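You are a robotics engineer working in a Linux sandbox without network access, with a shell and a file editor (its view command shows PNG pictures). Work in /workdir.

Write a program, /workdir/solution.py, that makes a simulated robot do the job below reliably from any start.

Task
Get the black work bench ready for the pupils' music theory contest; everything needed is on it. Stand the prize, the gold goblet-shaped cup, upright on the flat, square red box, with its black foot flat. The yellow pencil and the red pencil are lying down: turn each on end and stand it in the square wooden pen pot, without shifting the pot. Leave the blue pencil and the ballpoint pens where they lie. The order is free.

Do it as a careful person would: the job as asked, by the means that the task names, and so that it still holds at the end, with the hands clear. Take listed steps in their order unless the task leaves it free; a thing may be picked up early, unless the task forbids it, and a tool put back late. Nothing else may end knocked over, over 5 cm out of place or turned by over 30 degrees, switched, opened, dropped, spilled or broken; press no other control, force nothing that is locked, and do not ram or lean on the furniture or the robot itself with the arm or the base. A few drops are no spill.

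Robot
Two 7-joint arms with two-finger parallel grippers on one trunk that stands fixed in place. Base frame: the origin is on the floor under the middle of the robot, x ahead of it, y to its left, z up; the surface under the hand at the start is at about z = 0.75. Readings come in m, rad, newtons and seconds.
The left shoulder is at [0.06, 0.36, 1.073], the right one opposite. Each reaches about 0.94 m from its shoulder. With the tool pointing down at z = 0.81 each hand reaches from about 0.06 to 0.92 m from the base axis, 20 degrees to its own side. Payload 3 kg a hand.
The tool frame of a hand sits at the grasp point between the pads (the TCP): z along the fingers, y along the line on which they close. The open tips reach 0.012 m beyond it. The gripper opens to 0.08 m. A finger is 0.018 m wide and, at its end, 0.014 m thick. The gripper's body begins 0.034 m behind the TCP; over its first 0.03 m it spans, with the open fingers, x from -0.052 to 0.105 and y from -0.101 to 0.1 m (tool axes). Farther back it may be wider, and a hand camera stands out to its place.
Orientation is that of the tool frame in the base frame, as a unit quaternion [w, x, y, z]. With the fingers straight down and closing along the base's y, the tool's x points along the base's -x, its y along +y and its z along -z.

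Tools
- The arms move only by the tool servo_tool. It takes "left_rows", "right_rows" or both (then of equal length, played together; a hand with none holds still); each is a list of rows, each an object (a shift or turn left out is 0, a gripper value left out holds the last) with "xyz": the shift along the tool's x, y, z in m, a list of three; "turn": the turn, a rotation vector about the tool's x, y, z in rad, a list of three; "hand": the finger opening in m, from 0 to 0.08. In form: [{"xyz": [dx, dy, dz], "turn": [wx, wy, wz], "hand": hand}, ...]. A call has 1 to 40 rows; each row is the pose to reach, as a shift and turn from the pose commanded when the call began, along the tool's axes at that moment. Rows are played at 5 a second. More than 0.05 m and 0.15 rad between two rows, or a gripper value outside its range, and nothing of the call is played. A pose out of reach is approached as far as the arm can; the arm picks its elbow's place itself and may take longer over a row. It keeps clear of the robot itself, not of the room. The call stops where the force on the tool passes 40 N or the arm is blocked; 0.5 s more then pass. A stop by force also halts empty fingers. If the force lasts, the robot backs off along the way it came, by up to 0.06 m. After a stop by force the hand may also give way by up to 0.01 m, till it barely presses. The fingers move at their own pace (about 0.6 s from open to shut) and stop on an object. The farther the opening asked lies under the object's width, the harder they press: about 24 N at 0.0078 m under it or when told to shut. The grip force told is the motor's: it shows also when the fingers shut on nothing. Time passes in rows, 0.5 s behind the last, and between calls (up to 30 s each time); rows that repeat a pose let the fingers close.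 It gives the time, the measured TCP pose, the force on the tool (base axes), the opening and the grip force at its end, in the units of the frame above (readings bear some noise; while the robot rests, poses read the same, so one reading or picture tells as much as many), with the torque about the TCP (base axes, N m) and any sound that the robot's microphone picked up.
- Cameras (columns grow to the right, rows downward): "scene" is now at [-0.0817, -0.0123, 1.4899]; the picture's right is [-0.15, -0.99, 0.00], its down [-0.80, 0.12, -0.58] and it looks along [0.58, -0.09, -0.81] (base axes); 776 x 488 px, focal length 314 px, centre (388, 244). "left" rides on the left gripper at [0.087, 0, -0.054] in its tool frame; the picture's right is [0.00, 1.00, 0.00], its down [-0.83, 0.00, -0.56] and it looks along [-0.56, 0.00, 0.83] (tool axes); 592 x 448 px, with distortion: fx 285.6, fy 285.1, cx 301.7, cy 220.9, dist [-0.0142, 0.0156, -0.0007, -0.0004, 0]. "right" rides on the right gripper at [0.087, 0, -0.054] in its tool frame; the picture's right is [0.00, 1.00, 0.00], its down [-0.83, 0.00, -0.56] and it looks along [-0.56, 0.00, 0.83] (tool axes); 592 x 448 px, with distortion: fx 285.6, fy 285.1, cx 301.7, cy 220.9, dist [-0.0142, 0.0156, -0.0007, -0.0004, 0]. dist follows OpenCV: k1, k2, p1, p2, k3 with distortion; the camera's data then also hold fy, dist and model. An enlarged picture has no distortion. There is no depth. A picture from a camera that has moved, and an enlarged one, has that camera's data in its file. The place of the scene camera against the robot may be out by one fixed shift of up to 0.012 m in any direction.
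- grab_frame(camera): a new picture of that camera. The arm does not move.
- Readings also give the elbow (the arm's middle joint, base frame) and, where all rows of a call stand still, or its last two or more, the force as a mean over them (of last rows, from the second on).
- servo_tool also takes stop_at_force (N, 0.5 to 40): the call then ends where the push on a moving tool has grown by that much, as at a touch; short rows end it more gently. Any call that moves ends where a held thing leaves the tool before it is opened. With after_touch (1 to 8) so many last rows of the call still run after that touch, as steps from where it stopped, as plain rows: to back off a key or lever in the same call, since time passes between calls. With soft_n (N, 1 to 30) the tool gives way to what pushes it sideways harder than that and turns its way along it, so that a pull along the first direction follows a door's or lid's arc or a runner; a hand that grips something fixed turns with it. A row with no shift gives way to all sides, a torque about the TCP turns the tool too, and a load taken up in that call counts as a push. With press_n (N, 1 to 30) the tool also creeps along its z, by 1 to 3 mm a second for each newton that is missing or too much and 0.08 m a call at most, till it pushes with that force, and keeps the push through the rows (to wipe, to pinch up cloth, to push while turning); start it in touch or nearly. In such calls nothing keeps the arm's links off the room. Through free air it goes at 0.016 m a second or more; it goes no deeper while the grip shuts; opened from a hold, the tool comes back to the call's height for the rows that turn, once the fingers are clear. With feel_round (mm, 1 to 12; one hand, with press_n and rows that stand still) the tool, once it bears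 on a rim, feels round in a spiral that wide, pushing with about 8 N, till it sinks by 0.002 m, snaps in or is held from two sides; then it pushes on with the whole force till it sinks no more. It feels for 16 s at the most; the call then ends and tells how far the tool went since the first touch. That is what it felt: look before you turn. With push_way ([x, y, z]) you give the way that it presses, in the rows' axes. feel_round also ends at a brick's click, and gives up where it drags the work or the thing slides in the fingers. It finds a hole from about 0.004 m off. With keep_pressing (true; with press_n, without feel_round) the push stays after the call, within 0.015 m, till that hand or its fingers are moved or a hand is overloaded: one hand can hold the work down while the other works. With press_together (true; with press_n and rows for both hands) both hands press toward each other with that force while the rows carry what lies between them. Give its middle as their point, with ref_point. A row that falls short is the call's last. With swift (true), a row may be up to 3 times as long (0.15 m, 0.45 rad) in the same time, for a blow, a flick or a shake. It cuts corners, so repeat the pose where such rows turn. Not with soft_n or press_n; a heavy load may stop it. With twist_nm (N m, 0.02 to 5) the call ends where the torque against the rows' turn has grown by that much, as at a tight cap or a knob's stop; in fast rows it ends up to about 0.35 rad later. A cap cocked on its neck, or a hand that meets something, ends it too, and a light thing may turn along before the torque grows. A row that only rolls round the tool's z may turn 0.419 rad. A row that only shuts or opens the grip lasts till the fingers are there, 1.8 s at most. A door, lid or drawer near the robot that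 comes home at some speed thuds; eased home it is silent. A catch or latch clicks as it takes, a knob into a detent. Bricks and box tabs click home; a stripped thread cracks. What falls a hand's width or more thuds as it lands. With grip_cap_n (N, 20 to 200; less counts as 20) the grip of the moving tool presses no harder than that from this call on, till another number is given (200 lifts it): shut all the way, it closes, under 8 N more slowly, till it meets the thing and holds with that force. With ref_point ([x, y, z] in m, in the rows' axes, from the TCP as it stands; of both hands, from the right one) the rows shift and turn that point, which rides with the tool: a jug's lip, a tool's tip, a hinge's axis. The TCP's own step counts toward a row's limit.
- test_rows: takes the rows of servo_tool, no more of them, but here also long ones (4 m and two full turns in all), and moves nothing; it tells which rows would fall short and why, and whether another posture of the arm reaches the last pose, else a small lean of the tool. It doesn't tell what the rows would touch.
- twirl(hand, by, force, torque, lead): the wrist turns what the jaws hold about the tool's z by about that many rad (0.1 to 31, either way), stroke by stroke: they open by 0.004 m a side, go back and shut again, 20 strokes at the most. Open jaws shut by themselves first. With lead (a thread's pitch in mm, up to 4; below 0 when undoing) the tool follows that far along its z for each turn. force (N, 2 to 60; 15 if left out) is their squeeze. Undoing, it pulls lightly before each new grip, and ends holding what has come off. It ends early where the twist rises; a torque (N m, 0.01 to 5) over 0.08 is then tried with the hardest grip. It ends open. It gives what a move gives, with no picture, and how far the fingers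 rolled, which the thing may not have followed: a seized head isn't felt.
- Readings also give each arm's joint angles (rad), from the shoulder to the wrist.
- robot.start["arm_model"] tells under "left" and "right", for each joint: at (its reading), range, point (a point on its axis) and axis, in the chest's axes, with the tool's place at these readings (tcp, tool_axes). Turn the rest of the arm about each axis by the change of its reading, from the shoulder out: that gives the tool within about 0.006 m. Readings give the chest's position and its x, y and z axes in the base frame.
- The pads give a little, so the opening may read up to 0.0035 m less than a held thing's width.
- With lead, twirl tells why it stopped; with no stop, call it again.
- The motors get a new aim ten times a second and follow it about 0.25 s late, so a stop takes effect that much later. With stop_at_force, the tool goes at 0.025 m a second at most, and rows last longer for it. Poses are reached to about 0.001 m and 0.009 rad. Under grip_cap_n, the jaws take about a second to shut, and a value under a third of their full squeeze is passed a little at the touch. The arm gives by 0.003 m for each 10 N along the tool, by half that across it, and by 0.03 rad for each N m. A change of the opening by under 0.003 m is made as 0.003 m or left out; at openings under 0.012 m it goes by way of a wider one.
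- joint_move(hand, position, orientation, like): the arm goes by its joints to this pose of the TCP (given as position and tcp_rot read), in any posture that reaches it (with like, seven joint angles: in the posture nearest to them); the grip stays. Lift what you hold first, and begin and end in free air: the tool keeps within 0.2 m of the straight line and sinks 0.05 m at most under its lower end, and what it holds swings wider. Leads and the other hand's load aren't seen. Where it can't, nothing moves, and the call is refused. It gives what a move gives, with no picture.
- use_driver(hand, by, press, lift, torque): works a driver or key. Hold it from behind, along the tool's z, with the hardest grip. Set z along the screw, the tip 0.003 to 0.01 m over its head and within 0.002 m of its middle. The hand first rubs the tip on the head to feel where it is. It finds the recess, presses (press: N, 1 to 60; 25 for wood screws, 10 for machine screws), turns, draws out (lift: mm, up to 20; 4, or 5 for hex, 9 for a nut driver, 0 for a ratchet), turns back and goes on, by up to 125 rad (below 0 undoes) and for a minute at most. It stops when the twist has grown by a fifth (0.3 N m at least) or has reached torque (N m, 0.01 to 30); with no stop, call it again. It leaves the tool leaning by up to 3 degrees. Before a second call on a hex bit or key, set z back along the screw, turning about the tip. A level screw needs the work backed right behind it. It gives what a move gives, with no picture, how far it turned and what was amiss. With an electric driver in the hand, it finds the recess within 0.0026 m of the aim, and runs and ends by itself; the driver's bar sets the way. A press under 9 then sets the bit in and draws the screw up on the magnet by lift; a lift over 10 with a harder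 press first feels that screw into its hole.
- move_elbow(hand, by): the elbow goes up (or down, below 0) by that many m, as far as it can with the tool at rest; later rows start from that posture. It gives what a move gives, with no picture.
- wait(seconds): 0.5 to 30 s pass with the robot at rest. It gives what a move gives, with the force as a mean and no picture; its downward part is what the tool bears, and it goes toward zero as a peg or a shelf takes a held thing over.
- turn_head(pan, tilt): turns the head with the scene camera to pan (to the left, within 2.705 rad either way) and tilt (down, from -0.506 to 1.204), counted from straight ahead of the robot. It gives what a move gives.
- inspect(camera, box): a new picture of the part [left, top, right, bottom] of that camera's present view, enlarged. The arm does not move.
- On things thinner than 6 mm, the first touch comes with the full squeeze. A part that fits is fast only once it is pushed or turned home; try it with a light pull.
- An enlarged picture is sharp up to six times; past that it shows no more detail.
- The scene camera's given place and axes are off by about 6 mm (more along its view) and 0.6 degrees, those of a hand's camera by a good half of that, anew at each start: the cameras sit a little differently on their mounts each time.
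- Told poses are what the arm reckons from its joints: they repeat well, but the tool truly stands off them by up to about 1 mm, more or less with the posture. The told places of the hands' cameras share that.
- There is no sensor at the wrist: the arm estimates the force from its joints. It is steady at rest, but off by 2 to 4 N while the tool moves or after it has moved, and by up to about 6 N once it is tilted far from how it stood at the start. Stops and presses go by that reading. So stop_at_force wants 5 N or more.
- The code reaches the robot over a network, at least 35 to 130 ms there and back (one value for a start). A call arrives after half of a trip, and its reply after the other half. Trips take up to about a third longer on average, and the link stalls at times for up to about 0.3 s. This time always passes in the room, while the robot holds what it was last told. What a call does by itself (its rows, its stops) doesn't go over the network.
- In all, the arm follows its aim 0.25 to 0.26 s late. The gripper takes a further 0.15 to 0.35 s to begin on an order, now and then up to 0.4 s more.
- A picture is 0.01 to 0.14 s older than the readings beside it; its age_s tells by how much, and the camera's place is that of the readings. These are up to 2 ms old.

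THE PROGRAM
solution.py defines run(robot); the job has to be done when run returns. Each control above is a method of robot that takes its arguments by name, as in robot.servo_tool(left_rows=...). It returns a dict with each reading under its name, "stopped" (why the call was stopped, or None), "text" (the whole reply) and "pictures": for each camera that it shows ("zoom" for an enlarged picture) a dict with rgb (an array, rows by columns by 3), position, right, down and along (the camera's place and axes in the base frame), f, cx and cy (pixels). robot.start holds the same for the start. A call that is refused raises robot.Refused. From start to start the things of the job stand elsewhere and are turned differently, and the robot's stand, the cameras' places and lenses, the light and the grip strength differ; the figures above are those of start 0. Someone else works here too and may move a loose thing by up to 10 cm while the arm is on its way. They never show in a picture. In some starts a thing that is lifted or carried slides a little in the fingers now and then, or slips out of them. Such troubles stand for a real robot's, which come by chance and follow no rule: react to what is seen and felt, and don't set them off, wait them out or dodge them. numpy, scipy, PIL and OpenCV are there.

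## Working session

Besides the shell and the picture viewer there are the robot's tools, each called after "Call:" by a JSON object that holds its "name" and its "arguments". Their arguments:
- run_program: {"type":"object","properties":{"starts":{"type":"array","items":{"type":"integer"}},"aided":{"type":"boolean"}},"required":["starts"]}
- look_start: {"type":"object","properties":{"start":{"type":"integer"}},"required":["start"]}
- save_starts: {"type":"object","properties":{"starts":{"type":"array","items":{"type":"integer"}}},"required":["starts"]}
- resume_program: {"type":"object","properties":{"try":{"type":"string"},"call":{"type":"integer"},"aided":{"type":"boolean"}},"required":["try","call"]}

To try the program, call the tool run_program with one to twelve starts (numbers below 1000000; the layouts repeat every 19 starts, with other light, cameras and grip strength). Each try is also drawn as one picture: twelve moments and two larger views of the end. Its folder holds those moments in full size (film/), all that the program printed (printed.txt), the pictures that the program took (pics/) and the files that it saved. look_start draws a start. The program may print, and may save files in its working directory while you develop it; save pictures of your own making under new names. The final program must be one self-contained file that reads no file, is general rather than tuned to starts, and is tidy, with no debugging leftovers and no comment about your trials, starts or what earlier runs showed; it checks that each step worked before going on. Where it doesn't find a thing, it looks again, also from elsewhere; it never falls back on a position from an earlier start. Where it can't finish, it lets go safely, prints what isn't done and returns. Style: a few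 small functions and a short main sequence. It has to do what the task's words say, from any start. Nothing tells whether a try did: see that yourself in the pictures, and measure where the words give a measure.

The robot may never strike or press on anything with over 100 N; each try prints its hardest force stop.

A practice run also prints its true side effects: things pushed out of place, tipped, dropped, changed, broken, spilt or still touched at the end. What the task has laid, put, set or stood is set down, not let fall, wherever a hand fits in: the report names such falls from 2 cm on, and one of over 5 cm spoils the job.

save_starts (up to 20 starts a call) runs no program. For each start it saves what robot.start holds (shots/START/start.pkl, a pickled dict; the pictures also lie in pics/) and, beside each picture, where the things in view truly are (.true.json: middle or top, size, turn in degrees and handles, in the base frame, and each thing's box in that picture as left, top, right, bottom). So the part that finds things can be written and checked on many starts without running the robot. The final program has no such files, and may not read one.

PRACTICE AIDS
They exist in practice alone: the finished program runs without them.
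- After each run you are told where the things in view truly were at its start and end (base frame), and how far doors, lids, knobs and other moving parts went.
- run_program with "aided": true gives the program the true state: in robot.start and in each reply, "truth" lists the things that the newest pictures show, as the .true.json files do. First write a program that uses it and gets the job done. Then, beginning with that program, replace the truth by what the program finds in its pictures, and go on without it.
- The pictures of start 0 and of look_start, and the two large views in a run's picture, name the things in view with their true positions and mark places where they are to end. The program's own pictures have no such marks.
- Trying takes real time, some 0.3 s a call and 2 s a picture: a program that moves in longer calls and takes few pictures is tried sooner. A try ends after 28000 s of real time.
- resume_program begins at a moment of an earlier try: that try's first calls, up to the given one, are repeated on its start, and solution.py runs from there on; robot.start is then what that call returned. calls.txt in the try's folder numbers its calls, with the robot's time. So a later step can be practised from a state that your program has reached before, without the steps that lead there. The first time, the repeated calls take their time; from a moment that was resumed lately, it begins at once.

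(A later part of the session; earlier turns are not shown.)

View /workdir/runs/045_start90011/film.png

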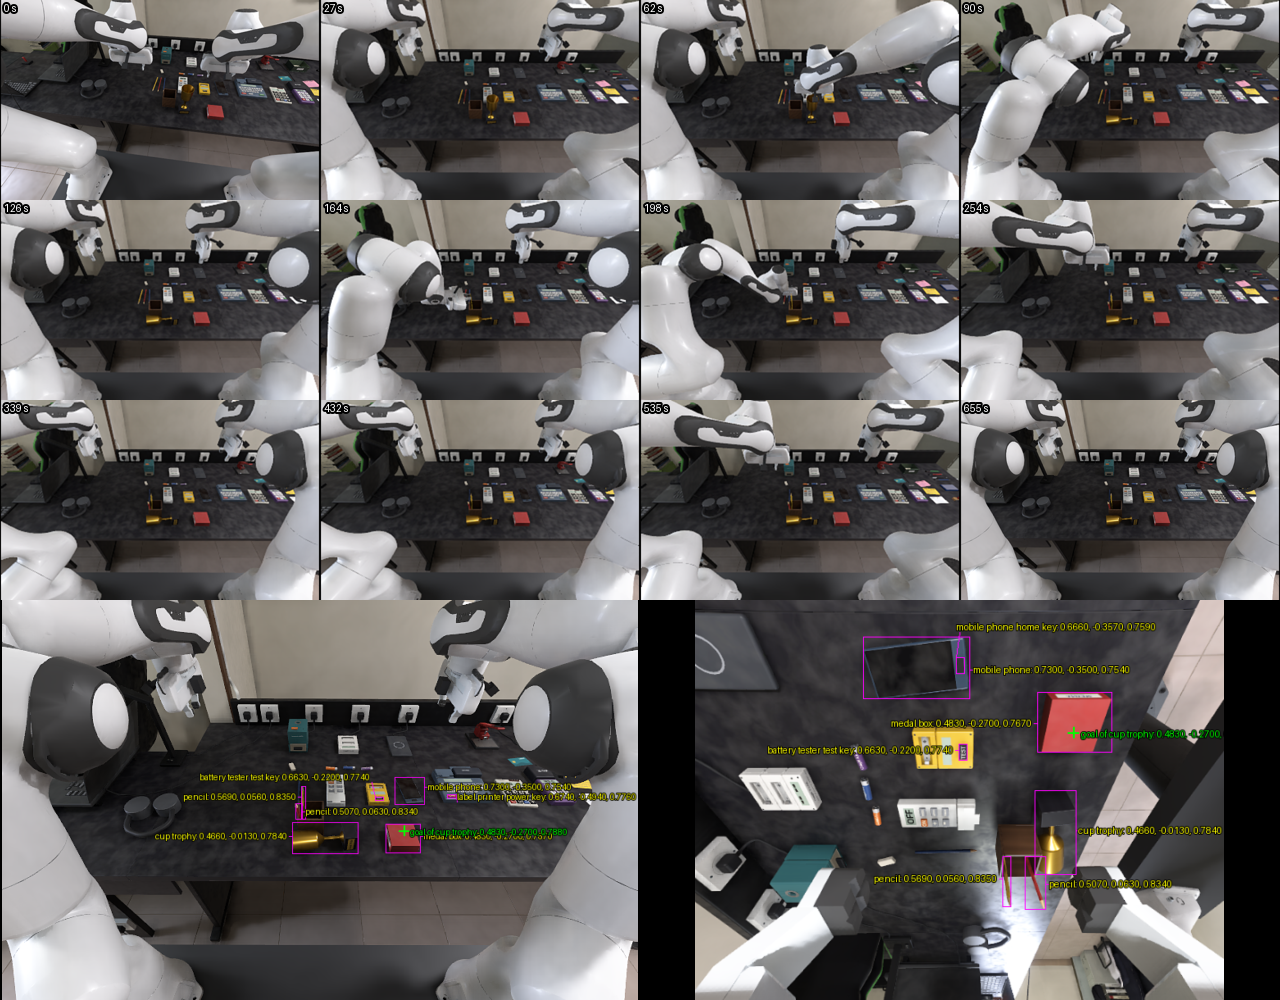

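View /workdir/runs/045_start90018/film.png

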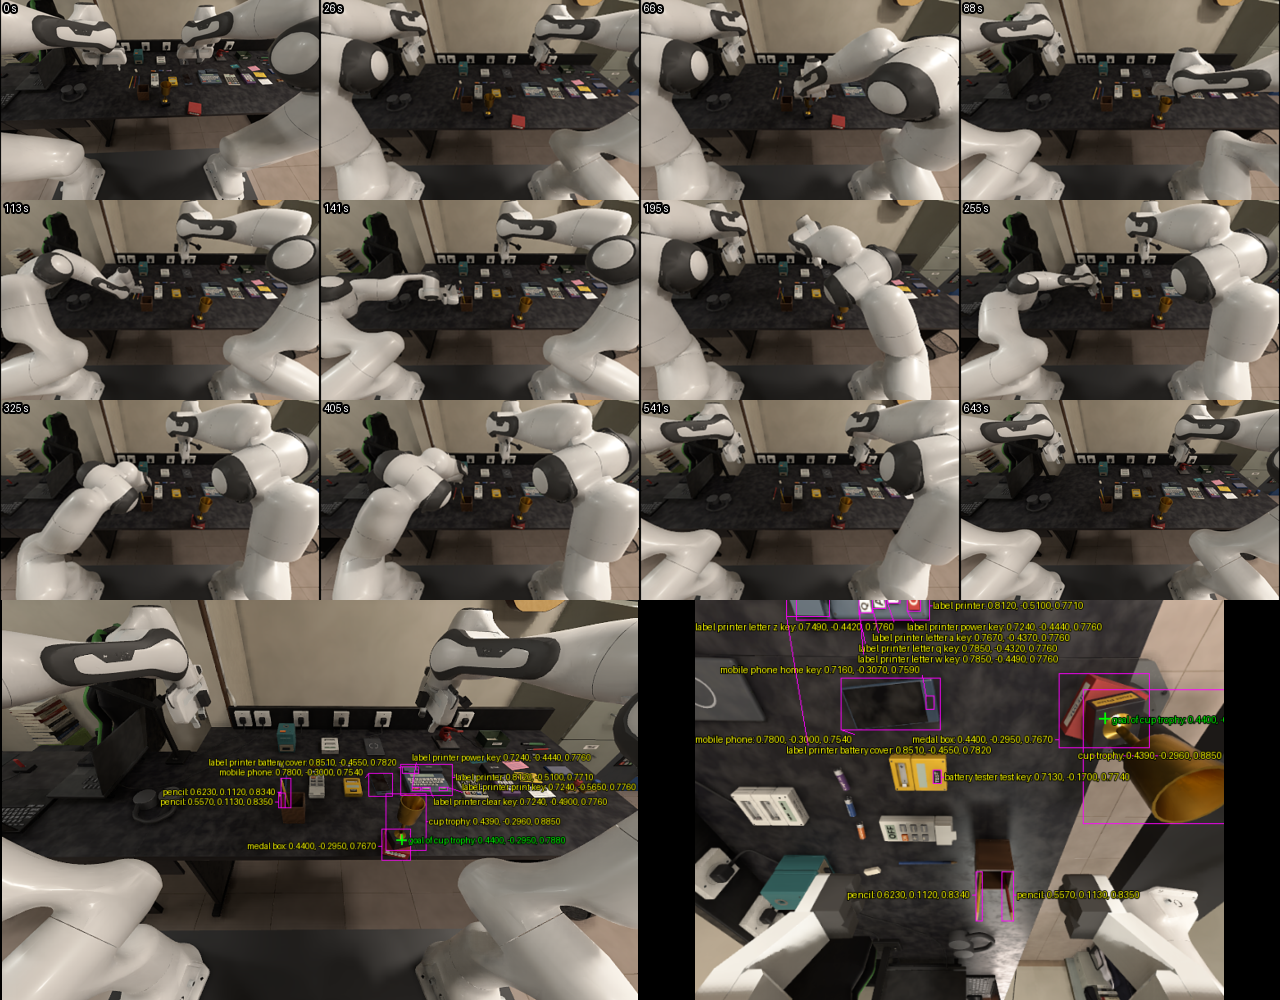

